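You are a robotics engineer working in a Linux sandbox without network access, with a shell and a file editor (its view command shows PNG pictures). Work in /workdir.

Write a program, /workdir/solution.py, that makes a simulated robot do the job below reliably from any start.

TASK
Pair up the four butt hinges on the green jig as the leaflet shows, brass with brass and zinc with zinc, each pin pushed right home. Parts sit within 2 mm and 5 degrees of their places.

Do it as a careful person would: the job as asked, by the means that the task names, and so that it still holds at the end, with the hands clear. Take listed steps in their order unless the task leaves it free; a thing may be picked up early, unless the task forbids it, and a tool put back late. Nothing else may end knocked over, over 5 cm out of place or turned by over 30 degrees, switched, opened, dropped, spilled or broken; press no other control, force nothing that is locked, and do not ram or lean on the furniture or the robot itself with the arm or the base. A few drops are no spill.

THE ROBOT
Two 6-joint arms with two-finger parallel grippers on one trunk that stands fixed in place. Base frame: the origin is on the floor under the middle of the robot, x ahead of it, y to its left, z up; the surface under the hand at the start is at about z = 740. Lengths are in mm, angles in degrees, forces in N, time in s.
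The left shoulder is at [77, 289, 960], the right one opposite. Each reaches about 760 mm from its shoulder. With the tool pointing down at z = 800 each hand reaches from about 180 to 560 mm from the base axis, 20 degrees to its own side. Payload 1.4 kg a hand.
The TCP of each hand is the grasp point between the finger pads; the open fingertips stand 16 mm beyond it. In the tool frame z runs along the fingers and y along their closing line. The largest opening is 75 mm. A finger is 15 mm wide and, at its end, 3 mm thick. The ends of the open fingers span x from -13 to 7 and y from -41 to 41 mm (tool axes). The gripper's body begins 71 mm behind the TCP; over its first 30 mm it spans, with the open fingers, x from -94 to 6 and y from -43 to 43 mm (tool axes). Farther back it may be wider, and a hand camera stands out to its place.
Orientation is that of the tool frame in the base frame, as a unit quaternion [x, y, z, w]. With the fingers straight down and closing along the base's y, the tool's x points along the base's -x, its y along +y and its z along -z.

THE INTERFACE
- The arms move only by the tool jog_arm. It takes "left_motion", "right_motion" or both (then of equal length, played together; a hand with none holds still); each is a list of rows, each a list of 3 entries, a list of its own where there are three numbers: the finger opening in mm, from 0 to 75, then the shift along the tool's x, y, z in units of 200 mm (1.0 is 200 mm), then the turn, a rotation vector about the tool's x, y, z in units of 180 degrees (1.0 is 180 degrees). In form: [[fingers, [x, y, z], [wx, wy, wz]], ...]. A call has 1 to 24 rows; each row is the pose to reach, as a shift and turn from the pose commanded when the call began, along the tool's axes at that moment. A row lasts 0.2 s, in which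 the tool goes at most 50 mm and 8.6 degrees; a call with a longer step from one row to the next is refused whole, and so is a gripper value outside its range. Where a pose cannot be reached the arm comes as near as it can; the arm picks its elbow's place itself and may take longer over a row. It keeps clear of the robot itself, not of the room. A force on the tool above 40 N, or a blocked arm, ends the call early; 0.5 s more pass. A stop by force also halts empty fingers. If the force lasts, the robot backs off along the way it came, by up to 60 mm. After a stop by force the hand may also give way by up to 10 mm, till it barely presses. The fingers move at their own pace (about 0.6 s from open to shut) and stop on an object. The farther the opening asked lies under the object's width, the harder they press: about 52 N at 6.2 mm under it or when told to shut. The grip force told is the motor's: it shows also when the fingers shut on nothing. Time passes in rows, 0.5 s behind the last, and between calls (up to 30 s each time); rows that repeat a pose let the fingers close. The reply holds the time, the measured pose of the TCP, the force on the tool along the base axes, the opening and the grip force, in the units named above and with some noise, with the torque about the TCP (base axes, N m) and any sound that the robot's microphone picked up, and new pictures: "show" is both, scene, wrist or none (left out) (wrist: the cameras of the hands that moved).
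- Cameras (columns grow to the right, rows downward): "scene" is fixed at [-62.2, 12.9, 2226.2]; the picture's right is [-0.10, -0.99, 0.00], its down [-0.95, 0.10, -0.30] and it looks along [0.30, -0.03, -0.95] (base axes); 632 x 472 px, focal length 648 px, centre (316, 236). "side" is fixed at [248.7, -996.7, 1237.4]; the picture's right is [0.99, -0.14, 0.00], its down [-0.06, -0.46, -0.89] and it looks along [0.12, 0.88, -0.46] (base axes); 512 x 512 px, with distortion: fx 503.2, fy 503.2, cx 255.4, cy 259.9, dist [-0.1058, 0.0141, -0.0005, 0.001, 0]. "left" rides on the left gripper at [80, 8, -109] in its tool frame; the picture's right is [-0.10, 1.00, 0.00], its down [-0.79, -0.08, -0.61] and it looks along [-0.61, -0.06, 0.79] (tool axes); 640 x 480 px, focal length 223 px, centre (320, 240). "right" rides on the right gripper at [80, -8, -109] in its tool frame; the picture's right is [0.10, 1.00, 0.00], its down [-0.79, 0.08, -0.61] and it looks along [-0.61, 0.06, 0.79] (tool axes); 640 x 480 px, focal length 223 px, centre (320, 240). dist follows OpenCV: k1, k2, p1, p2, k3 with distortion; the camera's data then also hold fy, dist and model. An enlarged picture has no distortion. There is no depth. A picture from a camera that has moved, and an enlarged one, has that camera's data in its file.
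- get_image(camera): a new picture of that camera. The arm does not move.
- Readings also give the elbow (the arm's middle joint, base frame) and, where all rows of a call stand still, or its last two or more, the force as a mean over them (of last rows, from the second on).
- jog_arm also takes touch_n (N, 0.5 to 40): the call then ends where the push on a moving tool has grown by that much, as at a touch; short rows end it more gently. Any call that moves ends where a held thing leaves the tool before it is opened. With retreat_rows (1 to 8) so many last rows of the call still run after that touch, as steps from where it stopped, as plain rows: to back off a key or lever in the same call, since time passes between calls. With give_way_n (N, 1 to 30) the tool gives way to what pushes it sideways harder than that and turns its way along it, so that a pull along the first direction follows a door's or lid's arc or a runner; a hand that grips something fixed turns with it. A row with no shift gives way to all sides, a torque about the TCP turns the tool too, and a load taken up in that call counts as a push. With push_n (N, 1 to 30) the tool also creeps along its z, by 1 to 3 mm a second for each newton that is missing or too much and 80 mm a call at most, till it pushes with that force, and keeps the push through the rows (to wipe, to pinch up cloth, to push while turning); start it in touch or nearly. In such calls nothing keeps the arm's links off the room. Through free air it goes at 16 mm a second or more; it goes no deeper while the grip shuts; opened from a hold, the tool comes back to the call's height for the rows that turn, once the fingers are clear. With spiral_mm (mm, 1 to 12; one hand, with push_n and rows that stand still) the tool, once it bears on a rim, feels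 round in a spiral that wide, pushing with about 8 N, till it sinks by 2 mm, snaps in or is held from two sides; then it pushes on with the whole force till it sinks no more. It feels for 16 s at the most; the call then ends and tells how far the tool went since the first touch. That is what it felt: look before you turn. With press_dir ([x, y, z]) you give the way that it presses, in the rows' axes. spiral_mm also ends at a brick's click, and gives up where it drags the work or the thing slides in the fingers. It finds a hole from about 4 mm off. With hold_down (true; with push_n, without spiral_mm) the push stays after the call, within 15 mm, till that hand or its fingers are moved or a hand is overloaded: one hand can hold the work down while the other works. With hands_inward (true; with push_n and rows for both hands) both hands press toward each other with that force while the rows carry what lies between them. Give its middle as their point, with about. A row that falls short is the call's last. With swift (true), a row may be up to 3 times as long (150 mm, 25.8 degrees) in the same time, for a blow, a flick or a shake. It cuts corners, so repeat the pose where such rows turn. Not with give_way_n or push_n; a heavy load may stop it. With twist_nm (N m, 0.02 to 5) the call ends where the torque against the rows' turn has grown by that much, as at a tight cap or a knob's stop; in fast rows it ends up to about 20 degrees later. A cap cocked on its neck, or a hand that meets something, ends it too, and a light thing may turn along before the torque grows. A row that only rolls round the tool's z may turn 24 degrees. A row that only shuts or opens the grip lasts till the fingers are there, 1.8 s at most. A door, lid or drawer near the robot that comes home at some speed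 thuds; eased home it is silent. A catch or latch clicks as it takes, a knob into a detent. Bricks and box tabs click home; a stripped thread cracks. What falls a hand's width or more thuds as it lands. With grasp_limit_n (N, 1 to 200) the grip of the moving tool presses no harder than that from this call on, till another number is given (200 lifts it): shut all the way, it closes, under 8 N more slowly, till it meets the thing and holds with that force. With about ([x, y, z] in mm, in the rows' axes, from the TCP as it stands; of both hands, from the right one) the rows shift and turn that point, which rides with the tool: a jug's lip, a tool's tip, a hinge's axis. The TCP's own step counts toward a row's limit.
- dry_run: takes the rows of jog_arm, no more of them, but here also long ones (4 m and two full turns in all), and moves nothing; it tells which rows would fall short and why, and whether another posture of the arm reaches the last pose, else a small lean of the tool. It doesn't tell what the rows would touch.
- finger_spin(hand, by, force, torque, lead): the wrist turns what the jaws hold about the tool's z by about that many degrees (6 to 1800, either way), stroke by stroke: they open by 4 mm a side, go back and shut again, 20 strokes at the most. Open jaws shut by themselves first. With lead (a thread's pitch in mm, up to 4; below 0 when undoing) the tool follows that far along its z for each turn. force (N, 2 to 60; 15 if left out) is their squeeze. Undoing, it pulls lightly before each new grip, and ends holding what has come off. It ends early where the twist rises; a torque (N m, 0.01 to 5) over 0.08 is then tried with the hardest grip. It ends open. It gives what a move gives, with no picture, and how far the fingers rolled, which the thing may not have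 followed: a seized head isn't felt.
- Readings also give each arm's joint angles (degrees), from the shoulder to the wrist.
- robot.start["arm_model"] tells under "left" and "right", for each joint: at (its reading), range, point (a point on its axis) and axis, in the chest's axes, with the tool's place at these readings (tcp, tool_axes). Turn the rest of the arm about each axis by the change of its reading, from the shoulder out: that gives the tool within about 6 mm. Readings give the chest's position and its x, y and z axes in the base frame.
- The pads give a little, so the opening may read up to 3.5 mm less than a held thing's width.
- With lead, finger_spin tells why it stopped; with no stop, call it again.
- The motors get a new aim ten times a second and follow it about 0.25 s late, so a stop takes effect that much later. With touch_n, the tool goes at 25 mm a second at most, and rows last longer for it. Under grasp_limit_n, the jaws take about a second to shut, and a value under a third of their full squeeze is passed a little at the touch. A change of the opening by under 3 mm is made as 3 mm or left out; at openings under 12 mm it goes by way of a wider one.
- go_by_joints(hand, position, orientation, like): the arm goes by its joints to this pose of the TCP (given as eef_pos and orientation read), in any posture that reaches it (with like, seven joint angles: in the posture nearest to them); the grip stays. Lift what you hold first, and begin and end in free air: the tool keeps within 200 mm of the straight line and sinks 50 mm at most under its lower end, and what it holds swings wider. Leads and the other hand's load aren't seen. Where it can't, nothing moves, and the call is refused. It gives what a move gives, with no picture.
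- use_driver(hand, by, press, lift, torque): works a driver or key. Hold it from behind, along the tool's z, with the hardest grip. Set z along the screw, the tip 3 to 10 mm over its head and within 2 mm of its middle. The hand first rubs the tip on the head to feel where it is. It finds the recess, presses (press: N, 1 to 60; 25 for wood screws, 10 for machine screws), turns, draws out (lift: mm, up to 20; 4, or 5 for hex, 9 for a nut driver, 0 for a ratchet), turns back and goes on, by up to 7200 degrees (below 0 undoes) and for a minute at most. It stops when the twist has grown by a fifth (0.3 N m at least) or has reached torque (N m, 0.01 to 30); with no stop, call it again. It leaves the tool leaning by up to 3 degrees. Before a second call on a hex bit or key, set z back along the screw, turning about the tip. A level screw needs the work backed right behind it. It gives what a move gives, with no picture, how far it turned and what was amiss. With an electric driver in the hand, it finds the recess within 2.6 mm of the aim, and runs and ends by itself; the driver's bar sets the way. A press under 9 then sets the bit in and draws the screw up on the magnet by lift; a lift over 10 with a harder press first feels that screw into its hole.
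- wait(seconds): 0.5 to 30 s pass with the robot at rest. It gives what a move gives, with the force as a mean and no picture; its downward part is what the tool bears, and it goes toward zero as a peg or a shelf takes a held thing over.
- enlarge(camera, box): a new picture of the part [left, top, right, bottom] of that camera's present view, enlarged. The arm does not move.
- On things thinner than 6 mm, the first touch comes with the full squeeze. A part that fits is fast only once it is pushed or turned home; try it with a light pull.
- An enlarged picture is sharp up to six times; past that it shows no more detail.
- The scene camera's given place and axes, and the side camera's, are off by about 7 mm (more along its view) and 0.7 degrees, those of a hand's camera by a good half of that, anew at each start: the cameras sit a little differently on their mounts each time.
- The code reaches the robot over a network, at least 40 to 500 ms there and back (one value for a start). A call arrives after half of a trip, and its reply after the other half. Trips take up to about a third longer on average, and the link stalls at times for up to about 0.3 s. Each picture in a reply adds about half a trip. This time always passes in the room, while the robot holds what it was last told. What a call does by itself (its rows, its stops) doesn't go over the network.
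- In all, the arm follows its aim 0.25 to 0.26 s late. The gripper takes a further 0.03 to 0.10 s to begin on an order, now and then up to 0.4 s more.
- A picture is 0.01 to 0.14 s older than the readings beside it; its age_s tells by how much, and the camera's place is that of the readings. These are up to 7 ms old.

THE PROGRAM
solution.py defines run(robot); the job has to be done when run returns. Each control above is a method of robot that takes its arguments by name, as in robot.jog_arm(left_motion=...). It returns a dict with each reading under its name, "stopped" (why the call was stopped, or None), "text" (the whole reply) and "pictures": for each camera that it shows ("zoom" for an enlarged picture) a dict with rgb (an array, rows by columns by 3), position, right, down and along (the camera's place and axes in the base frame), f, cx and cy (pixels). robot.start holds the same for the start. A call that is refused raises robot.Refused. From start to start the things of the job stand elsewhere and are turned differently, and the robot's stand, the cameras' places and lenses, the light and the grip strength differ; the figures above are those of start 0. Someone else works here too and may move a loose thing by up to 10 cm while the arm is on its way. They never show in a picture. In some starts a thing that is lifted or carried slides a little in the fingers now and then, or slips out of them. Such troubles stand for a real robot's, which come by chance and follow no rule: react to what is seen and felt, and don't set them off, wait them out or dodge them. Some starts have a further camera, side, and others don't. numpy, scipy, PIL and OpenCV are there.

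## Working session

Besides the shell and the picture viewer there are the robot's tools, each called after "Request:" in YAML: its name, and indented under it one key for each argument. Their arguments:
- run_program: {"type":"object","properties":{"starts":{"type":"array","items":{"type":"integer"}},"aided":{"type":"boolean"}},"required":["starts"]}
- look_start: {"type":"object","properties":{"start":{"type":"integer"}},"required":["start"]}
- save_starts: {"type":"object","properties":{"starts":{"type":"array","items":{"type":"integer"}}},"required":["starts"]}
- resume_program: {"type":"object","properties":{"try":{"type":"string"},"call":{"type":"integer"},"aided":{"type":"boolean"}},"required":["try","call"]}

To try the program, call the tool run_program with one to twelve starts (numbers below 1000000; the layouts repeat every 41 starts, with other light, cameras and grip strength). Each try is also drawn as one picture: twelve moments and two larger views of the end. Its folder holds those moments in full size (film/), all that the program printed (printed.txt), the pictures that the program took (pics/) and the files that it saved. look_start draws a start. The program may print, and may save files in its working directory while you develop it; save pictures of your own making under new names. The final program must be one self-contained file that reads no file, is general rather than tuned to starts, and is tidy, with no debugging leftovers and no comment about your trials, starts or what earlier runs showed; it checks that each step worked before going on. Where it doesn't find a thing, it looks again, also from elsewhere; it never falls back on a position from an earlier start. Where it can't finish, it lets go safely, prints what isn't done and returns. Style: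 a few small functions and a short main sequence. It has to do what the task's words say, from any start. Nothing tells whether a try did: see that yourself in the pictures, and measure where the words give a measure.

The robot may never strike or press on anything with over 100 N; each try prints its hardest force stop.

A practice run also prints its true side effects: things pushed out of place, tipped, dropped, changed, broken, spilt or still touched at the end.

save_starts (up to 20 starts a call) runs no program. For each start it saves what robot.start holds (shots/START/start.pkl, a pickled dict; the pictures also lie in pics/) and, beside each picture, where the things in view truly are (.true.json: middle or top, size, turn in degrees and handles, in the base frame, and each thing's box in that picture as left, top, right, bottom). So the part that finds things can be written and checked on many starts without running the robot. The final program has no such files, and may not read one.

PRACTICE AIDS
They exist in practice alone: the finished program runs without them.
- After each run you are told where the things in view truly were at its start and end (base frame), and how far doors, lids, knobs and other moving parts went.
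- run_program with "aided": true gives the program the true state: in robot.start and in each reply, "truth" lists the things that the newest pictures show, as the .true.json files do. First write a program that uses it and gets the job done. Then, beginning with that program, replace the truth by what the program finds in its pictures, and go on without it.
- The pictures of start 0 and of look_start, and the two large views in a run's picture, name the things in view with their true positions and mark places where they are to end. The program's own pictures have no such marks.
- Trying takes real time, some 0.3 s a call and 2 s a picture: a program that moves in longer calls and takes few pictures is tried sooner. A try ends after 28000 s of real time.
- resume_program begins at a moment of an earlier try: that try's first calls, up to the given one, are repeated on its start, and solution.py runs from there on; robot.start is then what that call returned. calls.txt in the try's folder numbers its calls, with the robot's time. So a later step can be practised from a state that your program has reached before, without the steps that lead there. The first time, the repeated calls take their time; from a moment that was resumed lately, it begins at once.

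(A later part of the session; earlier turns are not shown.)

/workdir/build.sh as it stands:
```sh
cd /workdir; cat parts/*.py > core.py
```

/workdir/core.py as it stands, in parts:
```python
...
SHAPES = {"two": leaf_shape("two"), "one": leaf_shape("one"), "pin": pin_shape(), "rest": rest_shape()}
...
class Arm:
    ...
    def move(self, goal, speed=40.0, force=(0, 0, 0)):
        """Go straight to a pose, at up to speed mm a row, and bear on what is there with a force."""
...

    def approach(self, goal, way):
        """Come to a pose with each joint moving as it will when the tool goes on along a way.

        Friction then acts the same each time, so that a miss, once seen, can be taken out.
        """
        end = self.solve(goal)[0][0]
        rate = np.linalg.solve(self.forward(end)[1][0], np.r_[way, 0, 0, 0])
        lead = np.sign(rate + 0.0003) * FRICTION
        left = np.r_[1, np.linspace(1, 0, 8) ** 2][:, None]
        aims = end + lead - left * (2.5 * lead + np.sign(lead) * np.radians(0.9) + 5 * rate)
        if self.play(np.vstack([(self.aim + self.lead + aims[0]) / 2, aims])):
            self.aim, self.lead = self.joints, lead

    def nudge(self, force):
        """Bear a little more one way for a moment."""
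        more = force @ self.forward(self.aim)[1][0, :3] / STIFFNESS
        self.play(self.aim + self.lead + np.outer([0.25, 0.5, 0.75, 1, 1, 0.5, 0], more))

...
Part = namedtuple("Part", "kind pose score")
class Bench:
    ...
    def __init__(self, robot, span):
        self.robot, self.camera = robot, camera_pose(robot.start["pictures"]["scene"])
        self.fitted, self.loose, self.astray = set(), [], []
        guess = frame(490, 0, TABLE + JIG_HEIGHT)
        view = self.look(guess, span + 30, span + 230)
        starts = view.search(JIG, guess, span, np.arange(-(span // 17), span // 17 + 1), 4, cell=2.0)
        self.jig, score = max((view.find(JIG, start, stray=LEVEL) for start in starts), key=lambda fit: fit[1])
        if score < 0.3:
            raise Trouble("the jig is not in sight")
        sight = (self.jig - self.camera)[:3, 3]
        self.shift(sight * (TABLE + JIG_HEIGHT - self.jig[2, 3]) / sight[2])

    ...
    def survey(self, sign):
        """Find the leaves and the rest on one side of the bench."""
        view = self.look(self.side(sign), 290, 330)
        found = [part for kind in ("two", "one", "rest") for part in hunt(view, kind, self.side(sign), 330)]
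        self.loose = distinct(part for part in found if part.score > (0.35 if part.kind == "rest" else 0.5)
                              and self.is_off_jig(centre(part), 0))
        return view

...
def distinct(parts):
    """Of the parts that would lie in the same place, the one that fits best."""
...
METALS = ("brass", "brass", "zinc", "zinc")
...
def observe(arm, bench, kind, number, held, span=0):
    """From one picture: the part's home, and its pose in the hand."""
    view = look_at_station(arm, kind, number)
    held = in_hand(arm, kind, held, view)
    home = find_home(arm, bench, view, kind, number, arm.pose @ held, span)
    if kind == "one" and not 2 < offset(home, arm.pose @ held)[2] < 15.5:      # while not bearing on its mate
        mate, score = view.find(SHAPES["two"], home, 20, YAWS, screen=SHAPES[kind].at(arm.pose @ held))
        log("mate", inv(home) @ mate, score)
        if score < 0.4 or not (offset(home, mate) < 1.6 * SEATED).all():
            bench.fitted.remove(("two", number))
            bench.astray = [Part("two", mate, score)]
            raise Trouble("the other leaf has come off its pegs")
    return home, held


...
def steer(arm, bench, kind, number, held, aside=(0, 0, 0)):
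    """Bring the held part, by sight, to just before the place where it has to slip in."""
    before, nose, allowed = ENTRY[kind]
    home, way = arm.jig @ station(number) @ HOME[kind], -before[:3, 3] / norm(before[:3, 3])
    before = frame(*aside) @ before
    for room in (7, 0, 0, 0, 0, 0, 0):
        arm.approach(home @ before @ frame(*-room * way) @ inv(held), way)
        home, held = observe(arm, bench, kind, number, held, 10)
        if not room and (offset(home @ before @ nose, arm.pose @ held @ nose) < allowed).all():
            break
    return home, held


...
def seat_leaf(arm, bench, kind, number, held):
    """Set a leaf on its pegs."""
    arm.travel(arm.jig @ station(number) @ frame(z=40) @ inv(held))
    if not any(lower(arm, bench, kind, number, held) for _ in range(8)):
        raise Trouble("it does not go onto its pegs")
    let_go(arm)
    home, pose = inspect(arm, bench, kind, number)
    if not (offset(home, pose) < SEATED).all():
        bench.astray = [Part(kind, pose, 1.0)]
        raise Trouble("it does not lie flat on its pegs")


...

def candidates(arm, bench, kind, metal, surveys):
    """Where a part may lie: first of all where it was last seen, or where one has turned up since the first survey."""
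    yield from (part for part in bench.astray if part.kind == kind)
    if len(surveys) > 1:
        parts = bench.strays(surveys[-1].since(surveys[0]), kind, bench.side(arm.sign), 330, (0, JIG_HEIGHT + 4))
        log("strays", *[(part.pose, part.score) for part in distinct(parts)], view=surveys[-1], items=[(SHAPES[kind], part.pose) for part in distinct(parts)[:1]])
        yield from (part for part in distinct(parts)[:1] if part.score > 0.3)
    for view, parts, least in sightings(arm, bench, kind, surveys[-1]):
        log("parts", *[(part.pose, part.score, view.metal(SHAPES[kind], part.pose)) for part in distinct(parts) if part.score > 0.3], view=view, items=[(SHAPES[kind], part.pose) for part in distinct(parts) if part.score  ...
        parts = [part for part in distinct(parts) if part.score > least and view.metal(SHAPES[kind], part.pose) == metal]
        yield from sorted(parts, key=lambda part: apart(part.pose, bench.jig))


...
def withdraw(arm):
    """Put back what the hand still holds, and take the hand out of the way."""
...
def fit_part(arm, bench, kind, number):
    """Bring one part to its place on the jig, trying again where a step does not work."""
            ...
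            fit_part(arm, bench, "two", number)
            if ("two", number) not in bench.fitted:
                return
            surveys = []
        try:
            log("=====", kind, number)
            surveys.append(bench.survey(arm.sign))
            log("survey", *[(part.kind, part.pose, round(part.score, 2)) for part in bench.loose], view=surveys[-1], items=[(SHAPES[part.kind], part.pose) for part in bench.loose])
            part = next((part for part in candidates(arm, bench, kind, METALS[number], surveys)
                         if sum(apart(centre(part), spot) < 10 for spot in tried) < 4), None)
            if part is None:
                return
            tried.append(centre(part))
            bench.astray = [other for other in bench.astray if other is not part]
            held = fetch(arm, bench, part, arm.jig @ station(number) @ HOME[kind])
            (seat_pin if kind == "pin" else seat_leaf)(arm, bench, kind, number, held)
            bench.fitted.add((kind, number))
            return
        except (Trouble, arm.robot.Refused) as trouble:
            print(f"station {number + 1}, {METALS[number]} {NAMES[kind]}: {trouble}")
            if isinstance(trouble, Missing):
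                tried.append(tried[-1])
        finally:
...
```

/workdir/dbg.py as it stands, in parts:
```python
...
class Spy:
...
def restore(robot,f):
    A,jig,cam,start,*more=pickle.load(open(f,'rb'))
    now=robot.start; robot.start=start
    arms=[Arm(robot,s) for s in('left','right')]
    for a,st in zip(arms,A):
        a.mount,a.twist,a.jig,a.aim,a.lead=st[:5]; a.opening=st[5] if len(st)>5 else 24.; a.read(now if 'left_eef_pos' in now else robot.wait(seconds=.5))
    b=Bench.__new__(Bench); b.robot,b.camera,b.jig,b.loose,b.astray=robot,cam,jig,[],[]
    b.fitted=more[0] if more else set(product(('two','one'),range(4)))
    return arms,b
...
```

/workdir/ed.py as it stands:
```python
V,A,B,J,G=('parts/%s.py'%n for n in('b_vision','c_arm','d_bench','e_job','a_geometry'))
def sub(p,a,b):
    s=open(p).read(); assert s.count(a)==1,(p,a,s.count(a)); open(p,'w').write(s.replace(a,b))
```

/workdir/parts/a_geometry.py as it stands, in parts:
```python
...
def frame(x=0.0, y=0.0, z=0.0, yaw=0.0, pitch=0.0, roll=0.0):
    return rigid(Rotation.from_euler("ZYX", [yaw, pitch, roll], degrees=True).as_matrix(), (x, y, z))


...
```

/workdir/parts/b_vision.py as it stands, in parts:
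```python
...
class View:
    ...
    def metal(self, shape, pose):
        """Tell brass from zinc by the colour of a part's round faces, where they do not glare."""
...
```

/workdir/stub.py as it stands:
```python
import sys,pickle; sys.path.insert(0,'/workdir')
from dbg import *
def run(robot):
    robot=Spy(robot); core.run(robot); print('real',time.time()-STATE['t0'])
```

```bash
cd /workdir && cat > e3.py <<'E'
from ed import *
sub(B,'set(), [], []','set(), [], {}')
sub(J,'bench.astray = [Part("two", mate, score)]','bench.astray["two", number] = Part("two", mate, score)')
sub(J,'bench.astray = [Part(kind, pose, 1.0)]','bench.astray[kind, number] = Part(kind, pose, 1.0)')
sub(J,'''            bench.astray = [other for other in bench.astray if other is not part]
''','')
sub(J,'''def candidates(arm, bench, kind, metal, surveys):
    """Where a part may lie: first of all where it was last seen, or where one has turned up since the first survey."""
    yield from (part for part in bench.astray if part.kind == kind)
''','''def candidates(arm, bench, kind, number, surveys):
    """Where a part may lie: first of all where one has turned up since the first survey, or was left astray."""
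''')
sub(J,'''if part.score > 0.3)
    for view''','''if part.score > 0.3)
    if (kind, number) in bench.astray:
        yield bench.astray[kind, number]
    for view''')
sub(J,'''        parts = [part for part in distinct(parts) if part.score > least and view.metal(SHAPES[kind], part.pose) == metal]
''','''        parts = [part for part in distinct(parts)
                 if part.score > least and view.metal(SHAPES[kind], part.pose) == METALS[number]]
''')
sub(J,'candidates(arm, bench, kind, METALS[number], surveys)','candidates(arm, bench, kind, number, surveys)')
sub('dbg.py','robot,cam,jig,[],[]','robot,cam,jig,[],{}')
E
python3 e3.py && sh build.sh && python3 -c "import core" && ls runs/022_start15/state*.pkl && cat > solution.py <<'E'
import sys,pickle; sys.path.insert(0,'/workdir')
from dbg import *
def run(robot):
    robot=Spy(robot)
    arms,bench=restore(robot,'/workdir/runs/022_start15/state167.pkl'); arm=arms[0]
    real=core.lower; n=[0]
    def rough(arm,bench,kind,number,held):
        # dev only: stage the knock on the mate once, so that the repair is exercised
        if kind=='one' and n[0]==0:
            n[0]=1
            for k in range(4):
                home,held=steer(arm,bench,kind,number,held)
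                arm.move(home@frame(-1.8,-3,14)@inv(held),3.0)
                arm.move(home@frame(-1.8,-1,0)@inv(held),3.0,force=(0,0,-2))
                arm.nudge(np.array([0,2.5,0]))
                arm.move(home@frame(z=20)@inv(held),4.0)
        return real(arm,bench,kind,number,held)
    core.lower=rough
    fit_part(arm,bench,'one',1)
    for k in (0,1): fit_part(arm,bench,'pin',k)
E
```

```text
runs/022_start15/state137.pkl
runs/022_start15/state167.pkl
runs/022_start15/state279.pkl
runs/022_start15/state311.pkl
runs/022_start15/state335.pkl
runs/022_start15/state364.pkl
runs/022_start15/state39.pkl
runs/022_start15/state396.pkl
runs/022_start15/state504.pkl
runs/022_start15/state533.pkl
runs/022_start15/state65.pkl
runs/022_start15/state93.pkl
```

Request:
resume_program:
  try: "022_start15"
  call: 167

```text
start 15: the program ran to its end; ended at 623 s after 165 calls; force stops 0; side effects: none; picture: runs/023_start15/film.png
truly, at the start (base frame, mm): brass two-knuckle leaf middle [368.0, 165.0, 747.0], turned 173.0 degrees; brass one-knuckle leaf middle [252.0, 182.0, 747.0], turned -40.0 degrees; brass hinge pin middle [539.0, 253.0, 766.0], turned -88.0 degrees; brass two-knuckle leaf middle [452.0, 363.0, 747.0], turned 1.0 degrees; brass one-knuckle leaf middle [305.0, 308.0, 747.0], turned 75.0 degrees; brass hinge pin middle [541.0, 203.0, 766.0], turned -88.0 degrees; zinc two-knuckle leaf middle [391.0, -408.0, 747.0], turned -82.0 degrees; zinc one-knuckle leaf middle [282.0, -322.0, 747.0], turned 11.0 degrees; zinc hinge pin middle [590.0, -324.0, 766.0], turned -89.0 degrees; zinc two-knuckle leaf middle [445.0, -570.0, 747.0], turned 62.0 degrees; zinc one-knuckle leaf middle [321.0, -565.0, 747.0], turned -159.0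 degrees; zinc hinge pin middle [591.0, -374.0, 766.0], turned -89.0 degrees; brass pin rest middle [545.0, 228.0, 753.0], turned -88.0 degrees
truly, at the end (base frame, mm): brass two-knuckle leaf middle [435.0, 78.0, 777.0], turned -89.0 degrees; brass one-knuckle leaf middle [435.0, 40.0, 777.0], turned -90.0 degrees; brass hinge pin middle [427.0, -47.0, 777.0], turned -90.0 degrees; brass two-knuckle leaf middle [435.0, -28.0, 777.0], turned -89.0 degrees; brass one-knuckle leaf middle [435.0, -66.0, 777.0], turned -90.0 degrees; brass hinge pin middle [427.0, 59.0, 777.0], turned -89.0 degrees; zinc two-knuckle leaf middle [435.0, -133.0, 777.0], turned -90.0 degrees; zinc one-knuckle leaf middle [282.0, -322.0, 747.0], turned 11.0 degrees; zinc hinge pin middle [590.0, -324.0, 766.0], turned -89.0 degrees; zinc two-knuckle leaf middle [435.0, -239.0, 777.0], turned -90.0 degrees; zinc one-knuckle leaf middle [321.0, -565.0, 747.0], turned -159.0 degrees; zinc hinge pin middle [591.0, -374.0, 766.0], turned -89.0 degrees
```

```bash
cd /workdir && grep -v -e held -e parts runs/023_start15/out.txt | cut -c1-100 | head -70
```

```text
   0 c0 =====  one 1
   0 c1 survey #1 [one (299.4 292.3 740.0|y165.4 p0.0 r-0.0) 0.82] [rest (546.8 229.8 740.0|y2.7 p-0
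   0 c1 plan  [4.14 (1.1 -0.0 19.3|y-0.0 p5.0 r180.0) (285.1 314.5 740.0|y80.0 p0.0 r0.0)]
 334 c4 locate #3 (299.6 287.8 738.5|y165.4 p-0.1 r0.4) 0.77 1
 337 c6 locate #4 (300.0 288.1 738.6|y165.3 p-0.2 r0.1) 0.76 1
 338 c7 down  (0.2 -1.2 -1.3|y0.1 p0.0 r0.1)
 340 c8 gripped  13.70 (-0.6 -0.2 -1.0|y-0.1 p-0.1 r-0.8)
 353 c16 plan  [0.00 (-3.4 0.0 19.8|y180.0 p15.0 r180.0) None]
 363 c20 locate #7 (282.1 315.1 739.4|y80.1 p-0.7 r0.8) 0.84 1
 365 c22 locate #8 (282.1 313.9 739.5|y80.1 p-0.6 r0.8) 0.84 1
 367 c23 down  (-0.5 -0.2 -1.0|y-0.4 p-0.1 r-0.2)
 368 c24 gripped  13.30 (-0.9 -1.8 -1.0|y-0.4 p-0.0 r0.2)
 380 c30 home #11 (0.4 4.5 20.8|y-0.0 p0.7 r0.5) 0.69 (434.6 -107.2 772.4|y0.2 p-0.2 r0.0)
 380 c30 mate  (-0.1 0.0 0.2|y-0.0 p-0.0 r-0.3) 0.78
 383 c32 home #13 (-0.7 0.2 17.8|y-0.1 p-0.1 r0.1) 0.70 (434.7 -107.3 772.3|y0.1 p-0.2 r-0.0)
 383 c32 mate  (-0.2 0.0 0.3|y-0.0 p-0.0 r-0.2) 0.78
 393 c38 home #15 (-0.9 1.1 21.5|y0.1 p0.6 r0.3) 0.68 (434.4 -107.5 772.3|y0.1 p-0.2 r0.0)
 393 c38 mate  (-0.6 -0.1 0.3|y-0.6 p0.1 r-0.2) 0.79
 396 c40 home #17 (1.2 -0.7 18.9|y-0.1 p-0.1 r-0.1) 0.67 (434.4 -107.5 772.6|y0.2 p-0.1 r-0.1)
 396 c40 mate  (-0.6 -0.1 0.3|y-0.7 p0.0 r-0.2) 0.76
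 399 c42 home #19 (0.4 -1.4 21.3|y-0.1 p-0.3 r-0.4) 0.66 (434.6 -107.6 772.6|y0.1 p-0.2 r-0.1)
 399 c42 mate  (-0.7 -0.1 0.4|y-0.6 p0.0 r-0.2) 0.79
 402 c44 home #21 (-1.4 3.3 14.2|y0.3 p0.5 r0.6) 0.66 (434.6 -107.7 772.3|y0.2 p-0.2 r-0.1)
 405 c46 home #23 (1.4 -1.2 22.4|y-0.1 p0.2 r-0.8) 0.67 (434.5 -107.6 772.8|y0.2 p-0.2 r-0.1)
 405 c46 mate  (-0.6 -0.1 0.4|y-0.6 p0.1 r-0.2) 0.78
 408 c48 home #25 (-0.1 -1.4 16.9|y-0.1 p-0.5 r0.4) 0.67 (434.6 -107.5 772.7|y0.2 p-0.2 r-0.1)
 408 c48 mate  (-0.7 -0.1 0.4|y-0.6 p0.1 r-0.1) 0.78
 411 c50 home #27 (1.0 1.7 17.3|y0.2 p-0.0 r0.2) 0.67 (434.6 -107.6 772.4|y0.2 p-0.2 r-0.0)
 411 c50 mate  (-0.7 -0.1 0.4|y-0.6 p0.1 r-0.1) 0.80
 422 c56 home #29 (-1.5 -2.8 26.9|y-0.5 p0.2 r-0.2) 0.67 (434.6 -107.7 772.5|y0.2 p-0.3 r-0.1)
 422 c56 mate  (-0.6 -0.1 0.3|y-0.6 p0.1 r-0.1) 0.80
 425 c58 home #31 (1.0 2.3 15.7|y0.5 p0.1 r0.4) 0.67 (434.4 -107.6 772.6|y0.0 p-0.3 r-0.2)
 425 c58 mate  (-0.6 -0.1 0.2|y-0.6 p-0.0 r-0.1) 0.77
 428 c60 home #33 (-0.9 -0.5 19.8|y-0.2 p-0.1 r-0.2) 0.67 (434.5 -107.5 772.5|y0.2 p-0.3 r-0.1)
 428 c60 mate  (-0.7 -0.1 0.4|y-0.6 p0.1 r-0.1) 0.77
 431 c62 home #35 (0.2 0.4 15.6|y0.1 p0.2 r0.1) 0.69 (434.9 -107.5 772.5|y0.3 p-0.2 r0.0)
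 431 c62 mate  (-0.6 -0.1 0.3|y-0.6 p0.1 r-0.0) 0.79
 442 c68 home #37 (0.2 0.0 27.8|y-0.1 p0.8 r-0.7) 0.68 (434.5 -107.7 772.5|y0.2 p-0.2 r-0.1)
 442 c68 mate  (-0.7 -0.1 0.5|y-0.6 p0.1 r-0.3) 0.77
 444 c70 home #39 (-1.5 0.2 14.2|y-0.1 p0.2 r0.5) 0.65 (434.8 -107.4 772.7|y0.2 p-0.3 r-0.0)
 448 c72 home #41 (1.3 0.1 18.9|y-0.1 p-0.0 r-0.1) 0.68 (434.4 -107.6 772.7|y0.2 p-0.3 r-0.1)
 448 c72 mate  (-0.7 -0.1 0.4|y-0.6 p0.1 r-0.2) 0.80
 450 c74 home #43 (1.2 -1.1 19.5|y0.1 p-0.2 r-0.2) 0.67 (434.6 -107.7 772.8|y0.2 p-0.3 r-0.1)
 450 c74 mate  (-0.7 -0.1 0.4|y-0.7 p0.0 r-0.1) 0.79
 454 c76 home #45 (-1.0 -0.1 19.0|y-0.1 p0.0 r-0.0) 0.67 (434.6 -107.6 772.6|y0.1 p-0.3 r-0.1)
 454 c76 mate  (-0.7 -0.1 0.3|y-0.6 p0.0 r-0.1) 0.80
 457 c78 home #47 (-0.3 0.9 18.0|y-0.0 p-0.1 r0.1) 0.67 (434.5 -107.7 772.4|y0.2 p-0.2 r-0.0)
 457 c78 mate  (-0.7 -0.1 0.3|y-0.6 p0.0 r-0.1) 0.80
 467 c84 home #49 (-0.3 -0.8 23.9|y0.3 p0.6 r-0.0) 0.68 (434.8 -107.4 772.6|y0.2 p-0.2 r-0.0)
 467 c84 mate  (-0.7 -0.2 0.4|y-0.7 p0.1 r-0.2) 0.80
 470 c86 home #51 (0.8 -0.7 19.2|y-0.2 p-0.2 r-0.2) 0.67 (434.5 -107.6 772.8|y0.2 p-0.2 r-0.1)
 470 c86 mate  (-0.7 -0.1 0.3|y-0.7 p0.0 r-0.2) 0.78
 473 c88 home #53 (1.0 0.5 17.5|y0.1 p-0.1 r0.1) 0.67 (434.6 -107.7 772.7|y0.1 p-0.2 r-0.1)
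 473 c88 mate  (-0.7 -0.1 0.4|y-0.6 p0.0 r-0.2) 0.79
 476 c90 home #55 (-0.8 0.4 18.8|y0.1 p0.0 r0.1) 0.67 (434.5 -107.5 772.5|y0.2 p-0.2 r-0.1)
 476 c90 mate  (-0.7 -0.2 0.4|y-0.6 p0.1 r-0.1) 0.78
 479 c92 home #57 (-0.0 -0.3 16.1|y-0.2 p-0.0 r0.2) 0.67 (434.7 -107.6 772.5|y0.2 p-0.3 r-0.1)
 479 c92 mate  (-0.7 -0.1 0.3|y-0.6 p0.1 r-0.1) 0.81
 481 c94 home #59 (-0.4 0.4 9.3|y0.1 p-0.2 r0.5) 0.67 (434.6 -107.7 772.6|y0.2 p-0.3 r-0.1)
 483 c96 home #61 (-0.2 -0.1 0.8|y0.4 p-0.5 r0.5) 0.67 (434.7 -107.3 772.3|y0.1 p-0.1 r-0.1)
 483 c96 mate  (-0.6 -0.1 0.2|y-0.5 p0.1 r0.1) 0.80
 487 c99 home #62 (-0.1 -0.5 -0.3|y-0.2 p0.2 r-0.0) 0.69 (435.0 -106.8 772.6|y0.3 p-0.3 r-0.1)
 487 c99 inspect #63 (-0.2 -0.0 0.2|y0.4 p0.1 r0.1) 0.68
 495 c102 =====  pin 0
 495 c103 survey #64 [rest (546.8 229.8 740.0|y2.8 p-0.0 r0.0) 0.53]
 495 c104 plan  [0.00 (-12.6 0.0 11.5|y180.0 p15.0 r180.0) None]
 507 c106 locate #67 (511.5 198.2 767.1|y2.5 p0.1 r0.0) 0.84 1
 510 c108 locate #68 (511.6 198.2 767.2|y2.7 p0.5 r0.0) 0.83 1
 512 c109 down  (-1.1 -0.6 0.6|y0.1 p-0.4 r0.0)
 513 c110 gripped  12.50 (-0.5 -0.4 1.1|y0.1 p-0.3 r0.0)
```

```bash
cd /workdir && cat > z26.py <<'E'
import sys,glob,re,numpy as np
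np.set_printoptions(precision=2,suppress=True)
P={}
for pat in sys.argv[1:]:
  for d in sorted(glob.glob('runs/%s*'%pat)):
    seq=[]; lastc=-9
    for l in open(d+'/out.txt'):
        w=l.split()
        if len(w)<3: continue
        if w[2]=='=====': kind=w[3]; seq=[]
        if w[2]=='home':
            v=np.array([float(x) for x in re.findall(r'-?\d+\.\d',l[l.index('('):l.index(')')])]); c=int(w[1][1:])
            if kind=='pin': e=np.array([v[0]+81,v[1]+1.31*v[3],v[2]-1.31*v[4]-(.9 if pat>'021' else 0)]); free=v[0]<-77.5
            else: e=v[:3]-(0,0,10 if kind=='two' else 18); free=e[2]>-3.4
            if c-lastc!=2: seq=[]
            lastc=c
            if not free: seq=[]; lastc=-9; continue
            if len(seq)==0: e=e-((-7,0,0) if kind=='pin' else (0,0,7))
            if seq and np.abs(np.r_[e,seq[-1]]).max()<9: P.setdefault((kind=='pin',min(len(seq),3)),[]).append(np.r_[seq[-1],e])
            seq.append(e)
for k in sorted(P):
    a=np.array(P[k]); print(k,len(a),'slope',np.array([np.polyfit(a[:,i],a[:,3+i],1)[0] for i in range(3)]),'sd prev',a[:,:3].std(0),'sd next',a[:,3:].std(0))
E
python3 z26.py 017 019 022
cat > solution.py <<'E'
import sys,pickle; sys.path.insert(0,'/workdir')
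from dbg import *
def run(robot):
    robot=Spy(robot)
    arms,bench=restore(robot,'/workdir/runs/022_start15/state167.pkl'); arm=arms[0]
    arm.opening=0.; arm.aim=arm.joints; hold=frame(-3.4,0,19.8,180,15,180); arm.taken=frame(282.8,314.3,739.5,79.4)@hold
    try: seat_leaf(arm,bench,'one',1,inv(hold))
    except Trouble as t: print(t)
    withdraw(arm)
    fit_part(arm,bench,'one',1)
E
```

```text
(False, 1) 219 slope [-0.12 -0.04 -0.21] sd prev [1.86 2.29 2.71] sd next [1.16 0.74 1.61]
(False, 2) 116 slope [-0.4  -0.49 -0.44] sd prev [1.48 0.92 1.96] sd next [1.13 0.8  1.66]
(False, 3) 120 slope [-0.49 -0.49 -0.46] sd prev [1.44 0.96 1.79] sd next [1.17 0.79 1.62]
(True, 1) 93 slope [-0.14 -0.06 -0.14] sd prev [2.63 2.39 1.86] sd next [1.3  0.87 1.25]
(True, 2) 36 slope [-0.25 -0.3  -0.48] sd prev [0.97 1.18 1.72] sd next [1.28 0.7  1.41]
(True, 3) 21 slope [-0.65 -0.43 -0.45] sd prev [1.33 0.91 1.97] sd next [1.27 0.61 1.43]
```

Request:
resume_program:
  try: "022_start15"
  call: 252

```text
start 15: the program ran to its end; ended at 641 s after 73 calls; force stops 0; side effects: none; picture: runs/024_start15/film.png
truly, at the start (base frame, mm): brass two-knuckle leaf middle [368.0, 165.0, 747.0], turned 173.0 degrees; brass one-knuckle leaf middle [252.0, 182.0, 747.0], turned -40.0 degrees; brass hinge pin middle [539.0, 253.0, 766.0], turned -88.0 degrees; brass two-knuckle leaf middle [452.0, 363.0, 747.0], turned 1.0 degrees; brass one-knuckle leaf middle [305.0, 308.0, 747.0], turned 75.0 degrees; brass hinge pin middle [541.0, 203.0, 766.0], turned -88.0 degrees; zinc two-knuckle leaf middle [391.0, -408.0, 747.0], turned -82.0 degrees; zinc one-knuckle leaf middle [282.0, -322.0, 747.0], turned 11.0 degrees; zinc hinge pin middle [590.0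, -324.0, 766.0], turned -89.0 degrees; zinc two-knuckle leaf middle [445.0, -570.0, 747.0], turned 62.0 degrees; zinc one-knuckle leaf middle [321.0, -565.0, 747.0], turned -159.0 degrees; zinc hinge pin middle [591.0, -374.0, 766.0], turned -89.0 degrees; brass pin rest middle [545.0, 228.0, 753.0], turned -88.0 degrees
truly, at the end (base frame, mm): brass two-knuckle leaf middle [435.0, 78.0, 777.0], turned -90.0 degrees; brass one-knuckle leaf middle [435.0, 40.0, 777.0], turned -90.0 degrees; brass hinge pin middle [539.0, 253.0, 766.0], turned -88.0 degrees; brass two-knuckle leaf middle [435.0, -27.0, 777.0], turned -90.0 degrees; brass one-knuckle leaf middle [435.0, -66.0, 777.0], turned -90.0 degrees; brass hinge pin middle [541.0, 203.0, 766.0], turned -88.0 degrees; zinc two-knuckle leaf middle [435.0, -133.0, 777.0], turned -90.0 degrees; zinc one-knuckle leaf middle [282.0, -322.0, 747.0], turned 11.0 degrees; zinc hinge pin middle [590.0, -324.0, 766.0], turned -89.0 degrees; zinc two-knuckle leaf middle [435.0, -239.0, 777.0], turned -90.0 degrees; zinc one-knuckle leaf middle [321.0, -565.0, 747.0], turned -159.0 degrees; zinc hinge pin middle [591.0, -374.0, 766.0], turned -89.0 degrees
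```

```bash
cd /workdir && cat > e4.py <<'E'
from ed import *
sub(A,'def approach(self, goal, way):','def approach(self, goal, way, trust=1.0):')
sub(A,'''so that a miss, once seen, can be taken out.
''','''so that the miss can be taken out of the next move, as far as
        it is trusted to recur.
''')
sub(A,'self.aim, self.lead = self.joints, lead','self.aim, self.lead = end + trust * (self.joints - end), lead')
sub(J,'''    for room in (7, 0, 0, 0, 0, 0, 0):
        arm.approach(home @ before @ frame(*-room * way) @ inv(held), way)''','''    for room, trust in [(7, 1.0), (0, 0.6), (0, 0.45)] + [(0, 0.35)] * 4:
        arm.approach(home @ before @ frame(*-room * way) @ inv(held), way, trust)''')
E
python3 e4.py && sh build.sh && python3 -c "import core" && cp stub.py solution.py
```

```text
(no output)
```

Request:
run_program:
  starts: [15,17,19,8,0,3,1,11]

```text
start 15: the program ran to its end; ended at 741 s after 393 calls; force stops 0; side effects: none; picture: runs/025_start15/film.png
truly, at the start (base frame, mm): brass two-knuckle leaf middle [368.0, 165.0, 747.0], turned 173.0 degrees; brass one-knuckle leaf middle [252.0, 182.0, 747.0], turned -40.0 degrees; brass hinge pin middle [539.0, 253.0, 766.0], turned -88.0 degrees; brass two-knuckle leaf middle [452.0, 363.0, 747.0], turned 1.0 degrees; brass one-knuckle leaf middle [305.0, 308.0, 747.0], turned 75.0 degrees; brass hinge pin middle [541.0, 203.0, 766.0], turned -88.0 degrees; zinc two-knuckle leaf middle [391.0, -408.0, 747.0], turned -82.0 degrees; zinc one-knuckle leaf middle [282.0, -322.0, 747.0], turned 11.0 degrees; zinc hinge pin middle [590.0, -324.0, 766.0], turned -89.0 degrees; zinc two-knuckle leaf middle [445.0, -570.0, 747.0], turned 62.0 degrees; zinc one-knuckle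 leaf middle [321.0, -565.0, 747.0], turned -159.0 degrees; zinc hinge pin middle [591.0, -374.0, 766.0], turned -89.0 degrees; brass pin rest middle [545.0, 228.0, 753.0], turned -88.0 degrees
truly, at the end (base frame, mm): brass two-knuckle leaf middle [435.0, 78.0, 777.0], turned -90.0 degrees; brass one-knuckle leaf middle [435.0, 40.0, 777.0], turned -90.0 degrees; brass hinge pin middle [427.0, -47.0, 777.0], turned -90.0 degrees; brass two-knuckle leaf middle [435.0, -28.0, 777.0], turned -89.0 degrees; brass one-knuckle leaf middle [435.0, -66.0, 777.0], turned -90.0 degrees; brass hinge pin middle [427.0, 59.0, 777.0], turned -90.0 degrees; zinc two-knuckle leaf middle [435.0, -133.0, 777.0], turned -90.0 degrees; zinc one-knuckle leaf middle [435.0, -172.0, 777.0], turned -90.0 degrees; zinc hinge pin middle [427.0, -153.0, 777.0], turned -90.0 degrees; zinc two-knuckle leaf middle [435.0, -240.0, 777.0], turned -89.0 degrees; zinc one-knuckle leaf middle [435.0, -278.0, 777.0], turned -90.0 degrees; zinc hinge pin middle [427.0, -259.0, 777.0], turned -89.0 degrees

start 17: the program ran to its end; ended at 694 s after 347 calls; force stops 0; side effects: none; picture: runs/025_start17/film.png
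truly, at the start (base frame, mm): brass two-knuckle leaf middle [402.0, 275.0, 747.0], turned -115.0 degrees; brass one-knuckle leaf middle [280.0, 180.0, 747.0], turned 67.0 degrees; brass hinge pin middle [535.0, 319.0, 766.0], turned -97.0 degrees; brass two-knuckle leaf middle [460.0, 437.0, 747.0], turned 11.0 degrees; brass one-knuckle leaf middle [341.0, 444.0, 747.0], turned -15.0 degrees; brass hinge pin middle [529.0, 269.0, 766.0], turned -97.0 degrees; zinc two-knuckle leaf middle [405.0, -329.0, 747.0], turned -89.0 degrees; zinc one-knuckle leaf middle [286.0, -351.0, 747.0], turned 160.0 degrees; zinc hinge pin middle [506.0, -371.0, 766.0], turned -94.0 degrees; zinc two-knuckle leaf middle [382.0, -455.0, 747.0], turned -86.0 degrees; zinc one-knuckle leaf middle [276.0, -510.0, 747.0], turned -114.0 degrees; zinc hinge pin middle [503.0, -421.0, 766.0], turned -94.0 degrees; brass pin rest middle [537.0, 293.0, 753.0], turned -97.0 degrees; zinc pin rest middle [510.0, -397.0, 753.0], turned -94.0 degrees; butt hinge leaflet middle [701.0, -135.0, 873.0], turned -81.0 degrees
truly, at the end (base frame, mm): brass two-knuckle leaf middle [435.0, 129.0, 777.0], turned -89.0 degrees; brass one-knuckle leaf middle [435.0, 90.0, 777.0], turned -90.0 degrees; brass hinge pin middle [427.0, 3.0, 777.0], turned -89.0 degrees; brass two-knuckle leaf middle [435.0, 23.0, 777.0], turned -89.0 degrees; brass one-knuckle leaf middle [435.0, -16.0, 777.0], turned -90.0 degrees; brass hinge pin middle [427.0, 109.0, 777.0], turned -89.0 degrees; zinc two-knuckle leaf middle [435.0, -83.0, 777.0], turned -89.0 degrees; zinc one-knuckle leaf middle [435.0, -122.0, 777.0], turned -90.0 degrees; zinc hinge pin middle [427.0, -103.0, 777.0], turned -89.0 degrees; zinc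 two-knuckle leaf middle [435.0, -189.0, 777.0], turned -89.0 degrees; zinc one-knuckle leaf middle [435.0, -228.0, 777.0], turned -90.0 degrees; zinc hinge pin middle [427.0, -209.0, 777.0], turned -90.0 degrees; zinc pin rest middle [510.0, -397.0, 753.0], turned -94.0 degrees

start 19: the program ran to its end; ended at 799 s after 396 calls; force stops 0; side effects: none; picture: runs/025_start19/film.png
truly, at the start (base frame, mm): brass two-knuckle leaf middle [378.0, 364.0, 747.0], turned -87.0 degrees; brass one-knuckle leaf middle [279.0, 277.0, 747.0], turned -61.0 degrees; brass hinge pin middle [554.0, 374.0, 766.0], turned -81.0 degrees; brass two-knuckle leaf middle [420.0, 527.0, 747.0], turned 125.0 degrees; brass one-knuckle leaf middle [280.0, 396.0, 747.0], turned -85.0 degrees; brass hinge pin middle [561.0, 324.0, 766.0], turned -81.0 degrees; zinc two-knuckle leaf middle [420.0, -257.0, 747.0], turned -37.0 degrees; zinc one-knuckle leaf middle [303.0, -171.0, 747.0], turned -161.0 degrees; zinc hinge pin middle [587.0, -205.0, 766.0], turned -93.0 degrees; zinc two-knuckle leaf middle [395.0, -396.0, 747.0], turned -119.0 degrees; zinc one-knuckle leaf middle [267.0, -336.0, 747.0], turned 89.0 degrees; zinc hinge pin middle [584.0, -255.0, 766.0], turned -93.0 degrees; brass pin rest middle [563.0, 350.0, 753.0], turned -81.0 degrees; zinc pin rest middle [591.0, -230.0, 753.0], turned -93.0 degrees
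truly, at the end (base frame, mm): brass two-knuckle leaf middle [435.0, 229.0, 777.0], turned -90.0 degrees; brass one-knuckle leaf middle [435.0, 190.0, 777.0], turned -90.0 degrees; brass hinge pin middle [427.0, 103.0, 777.0], turned -89.0 degrees; brass two-knuckle leaf middle [435.0, 123.0, 777.0], turned -89.0 degrees; brass one-knuckle leaf middle [435.0, 84.0, 777.0], turned -90.0 degrees; brass hinge pin middle [427.0, 209.0, 777.0], turned -89.0 degrees; zinc two-knuckle leaf middle [435.0, 17.0, 777.0], turned -89.0 degrees; zinc one-knuckle leaf middle [435.0, -22.0, 777.0], turned -90.0 degrees; zinc hinge pin middle [427.0, -3.0, 777.0], turned -90.0 degrees; zinc two-knuckle leaf middle [435.0, -89.0, 777.0], turned -89.0 degrees; zinc one-knuckle leaf middle [435.0, -128.0, 777.0], turned -91.0 degrees; zinc hinge pin middle [427.0, -109.0, 777.0], turned -90.0 degrees

start 8: the program ran to its end; ended at 885 s after 485 calls; force stops 0; side effects: none; picture: runs/025_start8/film.png
truly, at the start (base frame, mm): brass two-knuckle leaf middle [318.0, 194.0, 747.0], turned 97.0 degrees; brass one-knuckle leaf middle [285.0, 329.0, 747.0], turned -153.0 degrees; brass hinge pin middle [515.0, 454.0, 766.0], turned -100.0 degrees; brass two-knuckle leaf middle [405.0, 479.0, 747.0], turned -64.0 degrees; brass one-knuckle leaf middle [278.0, 509.0, 747.0], turned 135.0 degrees; brass hinge pin middle [506.0, 405.0, 766.0], turned -100.0 degrees; zinc two-knuckle leaf middle [361.0, -174.0, 747.0], turned -102.0 degrees; zinc one-knuckle leaf middle [303.0, -19.0, 747.0], turned 96.0 degrees; zinc hinge pin middle [578.0, -200.0, 766.0], turned -122.0 degrees; zinc two-knuckle leaf middle [362.0, -290.0, 747.0], turned -106.0 degrees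; zinc one-knuckle leaf middle [268.0, -278.0, 747.0], turned -174.0 degrees; zinc hinge pin middle [551.0, -242.0, 766.0], turned -122.0 degrees; butt hinge leaflet middle [618.0, 121.0, 873.0], turned -89.0 degrees; zinc pin rest middle [569.0, -224.0, 753.0], turned -122.0 degrees; brass pin rest middle [516.0, 429.0, 753.0], turned -100.0 degrees
truly, at the end (base frame, mm): brass two-knuckle leaf middle [435.0, 279.0, 777.0], turned -89.0 degrees; brass one-knuckle leaf middle [435.0, 240.0, 777.0], turned -90.0 degrees; brass hinge pin middle [427.0, 153.0, 777.0], turned -90.0 degrees; brass two-knuckle leaf middle [435.0, 173.0, 777.0], turned -90.0 degrees; brass one-knuckle leaf middle [435.0, 134.0, 777.0], turned -90.0 degrees; brass hinge pin middle [427.0, 259.0, 777.0], turned -89.0 degrees; zinc two-knuckle leaf middle [435.0, 67.0, 777.0], turned -89.0 degrees; zinc one-knuckle leaf middle [435.0, 28.0, 777.0], turned -91.0 degrees; zinc hinge pin middle [427.0, 47.0, 777.0], turned -90.0 degrees; zinc two-knuckle leaf middle [435.0, -39.0, 777.0], turned -90.0 degrees; zinc one-knuckle leaf middle [435.0, -78.0, 777.0], turned -91.0 degrees; zinc hinge pin middle [427.0, -59.0, 777.0], turned -90.0 degrees; brass pin rest middle [516.0, 427.0, 753.0], turned -99.0 degrees

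start 0: the program ran to its end; ended at 768 s after 393 calls; force stops 0; side effects: none; picture: runs/025_start0/film.png
truly, at the start (base frame, mm): brass two-knuckle leaf middle [309.0, 99.0, 747.0], turned -77.0 degrees; brass one-knuckle leaf middle [333.0, 202.0, 747.0], turned -99.0 degrees; brass hinge pin middle [502.0, 300.0, 766.0], turned -93.0 degrees; brass two-knuckle leaf middle [482.0, 393.0, 747.0], turned -71.0 degrees; brass one-knuckle leaf middle [376.0, 450.0, 747.0], turned -166.0 degrees; brass hinge pin middle [500.0, 250.0, 766.0], turned -93.0 degrees; zinc two-knuckle leaf middle [295.0, -211.0, 747.0], turned -99.0 degrees; zinc one-knuckle leaf middle [257.0, -340.0, 747.0], turned 61.0 degrees; zinc hinge pin middle [559.0, -346.0, 766.0], turned -82.0 degrees; zinc two-knuckle leaf middle [366.0, -398.0, 747.0], turned -161.0 degrees; zinc one-knuckle leaf middle [352.0, -530.0, 747.0], turned -44.0 degrees; zinc hinge pin middle [565.0, -395.0, 766.0], turned -82.0 degrees; brass pin rest middle [507.0, 275.0, 753.0], turned -93.0 degrees; butt hinge leaflet middle [704.0, 34.0, 873.0], turned -82.0 degrees; zinc pin rest middle [567.0, -370.0, 753.0], turned -82.0 degrees
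truly, at the end (base frame, mm): brass two-knuckle leaf middle [435.0, 129.0, 777.0], turned -90.0 degrees; brass one-knuckle leaf middle [435.0, 90.0, 777.0], turned -90.0 degrees; brass hinge pin middle [427.0, 3.0, 777.0], turned -89.0 degrees; brass two-knuckle leaf middle [435.0, 22.0, 777.0], turned -89.0 degrees; brass one-knuckle leaf middle [435.0, -16.0, 777.0], turned -90.0 degrees; brass hinge pin middle [426.0, 109.0, 777.0], turned -90.0 degrees; zinc two-knuckle leaf middle [435.0, -83.0, 777.0], turned -90.0 degrees; zinc one-knuckle leaf middle [435.0, -122.0, 777.0], turned -90.0 degrees; zinc hinge pin middle [427.0, -103.0, 777.0], turned -90.0 degrees; zinc two-knuckle leaf middle [435.0, -190.0, 777.0], turned -89.0 degrees; zinc one-knuckle leaf middle [435.0, -229.0, 777.0], turned -90.0 degrees; zinc hinge pin middle [427.0, -209.0, 777.0], turned -90.0 degrees

start 3: the program ran to its end; ended at 882 s after 386 calls; force stops 0; side effects: none; picture: runs/025_start3/film.png
truly, at the start (base frame, mm): brass two-knuckle leaf middle [384.0, 165.0, 747.0], turned 134.0 degrees; brass one-knuckle leaf middle [269.0, 65.0, 747.0], turned 105.0 degrees; brass hinge pin middle [548.0, 252.0, 766.0], turned -59.0 degrees; brass two-knuckle leaf middle [411.0, 273.0, 747.0], turned -22.0 degrees; brass one-knuckle leaf middle [264.0, 271.0, 747.0], turned 39.0 degrees; brass hinge pin middle [574.0, 209.0, 766.0], turned -59.0 degrees; zinc two-knuckle leaf middle [386.0, -365.0, 747.0], turned 174.0 degrees; zinc one-knuckle leaf middle [306.0, -228.0, 747.0], turned -4.0 degrees; zinc hinge pin middle [541.0, -369.0, 766.0], turned -89.0 degrees; zinc two-knuckle leaf middle [457.0, -509.0, 747.0], turned -120.0 degrees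; zinc one-knuckle leaf middle [278.0, -385.0, 747.0], turned -54.0 degrees; zinc hinge pin middle [542.0, -419.0, 766.0], turned -89.0 degrees; zinc pin rest middle [547.0, -394.0, 753.0], turned -89.0 degrees; butt hinge leaflet middle [641.0, -104.0, 873.0], turned -80.0 degrees; brass pin rest middle [566.0, 233.0, 753.0], turned -59.0 degrees
truly, at the end (base frame, mm): brass two-knuckle leaf middle [435.0, 78.0, 777.0], turned -89.0 degrees; brass one-knuckle leaf middle [435.0, 40.0, 777.0], turned -90.0 degrees; brass hinge pin middle [427.0, -47.0, 777.0], turned -89.0 degrees; brass two-knuckle leaf middle [435.0, -28.0, 777.0], turned -89.0 degrees; brass one-knuckle leaf middle [435.0, -66.0, 777.0], turned -90.0 degrees; brass hinge pin middle [427.0, 59.0, 777.0], turned -89.0 degrees; zinc two-knuckle leaf middle [435.0, -134.0, 777.0], turned -89.0 degrees; zinc one-knuckle leaf middle [435.0, -172.0, 777.0], turned -90.0 degrees; zinc hinge pin middle [427.0, -153.0, 777.0], turned -90.0 degrees; zinc two-knuckle leaf middle [435.0, -240.0, 777.0], turned -89.0 degrees; zinc one-knuckle leaf middle [435.0, -278.0, 777.0], turned -90.0 degrees; zinc hinge pin middle [427.0, -259.0, 777.0], turned -89.0 degrees

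start 1: the program ran to its end; ended at 858 s after 459 calls; force stops 0; side effects: none; picture: runs/025_start1/film.png
truly, at the start (base frame, mm): brass two-knuckle leaf middle [327.0, 124.0, 747.0], turned -100.0 degrees; brass one-knuckle leaf middle [334.0, 300.0, 747.0], turned 114.0 degrees; brass hinge pin middle [557.0, 386.0, 766.0], turned -63.0 degrees; brass two-knuckle leaf middle [408.0, 469.0, 747.0], turned -79.0 degrees; brass one-knuckle leaf middle [292.0, 469.0, 747.0], turned 82.0 degrees; brass hinge pin middle [580.0, 342.0, 766.0], turned -63.0 degrees; zinc two-knuckle leaf middle [435.0, -255.0, 747.0], turned 166.0 degrees; zinc one-knuckle leaf middle [308.0, -151.0, 747.0], turned -71.0 degrees; zinc hinge pin middle [550.0, -271.0, 766.0], turned -91.0 degrees; zinc two-knuckle leaf middle [575.0, -416.0, 747.0], turned -86.0 degrees; zinc one-knuckle leaf middle [327.0, -367.0, 747.0], turned 26.0 degrees; zinc hinge pin middle [549.0, -321.0, 766.0], turned -91.0 degrees; zinc pin rest middle [555.0, -296.0, 753.0], turned -91.0 degrees; brass pin rest middle [573.0, 367.0, 753.0], turned -63.0 degrees
truly, at the end (base frame, mm): brass two-knuckle leaf middle [485.0, 229.0, 777.0], turned -89.0 degrees; brass one-knuckle leaf middle [485.0, 190.0, 777.0], turned -90.0 degrees; brass hinge pin middle [477.0, 103.0, 777.0], turned -89.0 degrees; brass two-knuckle leaf middle [485.0, 123.0, 777.0], turned -89.0 degrees; brass one-knuckle leaf middle [485.0, 84.0, 777.0], turned -90.0 degrees; brass hinge pin middle [477.0, 209.0, 777.0], turned -89.0 degrees; zinc two-knuckle leaf middle [485.0, 17.0, 777.0], turned -89.0 degrees; zinc one-knuckle leaf middle [485.0, -22.0, 777.0], turned -90.0 degrees; zinc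 hinge pin middle [477.0, -3.0, 777.0], turned -89.0 degrees; zinc two-knuckle leaf middle [485.0, -89.0, 777.0], turned -89.0 degrees; zinc one-knuckle leaf middle [485.0, -128.0, 777.0], turned -90.0 degrees; zinc hinge pin middle [477.0, -109.0, 777.0], turned -89.0 degrees

start 11: the program ran to its end; ended at 907 s after 421 calls; force stops 0; side effects: none; picture: runs/025_start11/film.png
truly, at the start (base frame, mm): brass two-knuckle leaf middle [450.0, 385.0, 747.0], turned -90.0 degrees; brass one-knuckle leaf middle [366.0, 253.0, 747.0], turned -40.0 degrees; brass hinge pin middle [555.0, 461.0, 766.0], turned -73.0 degrees; brass two-knuckle leaf middle [418.0, 483.0, 747.0], turned -23.0 degrees; brass one-knuckle leaf middle [303.0, 490.0, 747.0], turned 178.0 degrees; brass hinge pin middle [570.0, 413.0, 766.0], turned -73.0 degrees; zinc two-knuckle leaf middle [461.0, -198.0, 747.0], turned -96.0 degrees; zinc one-knuckle leaf middle [365.0, -184.0, 747.0], turned -4.0 degrees; zinc hinge pin middle [602.0, -98.0, 766.0], turned -115.0 degrees; zinc two-knuckle leaf middle [466.0, -339.0, 747.0], turned -100.0 degrees; zinc one-knuckle leaf middle [351.0, -326.0, 747.0], turned -2.0 degrees; zinc hinge pin middle [581.0, -143.0, 766.0], turned -115.0 degrees; zinc pin rest middle [596.0, -123.0, 753.0], turned -115.0 degrees; brass pin rest middle [568.0, 439.0, 753.0], turned -73.0 degrees
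truly, at the end (base frame, mm): brass two-knuckle leaf middle [485.0, 279.0, 777.0], turned -89.0 degrees; brass one-knuckle leaf middle [485.0, 240.0, 777.0], turned -90.0 degrees; brass hinge pin middle [477.0, 153.0, 777.0], turned -89.0 degrees; brass two-knuckle leaf middle [485.0, 173.0, 777.0], turned -89.0 degrees; brass one-knuckle leaf middle [485.0, 134.0, 777.0], turned -90.0 degrees; brass hinge pin middle [477.0, 259.0, 777.0], turned -89.0 degrees; zinc two-knuckle leaf middle [485.0, 67.0, 777.0], turned -89.0 degrees; zinc one-knuckle leaf middle [485.0, 28.0, 777.0], turned -90.0 degrees; zinc hinge pin middle [477.0, 47.0, 777.0], turned -90.0 degrees; zinc two-knuckle leaf middle [485.0, -39.0, 777.0], turned -89.0 degrees; zinc one-knuckle leaf middle [485.0, -78.0, 777.0], turned -90.0 degrees; zinc hinge pin middle [477.0, -59.0, 777.0], turned -90.0 degrees
```

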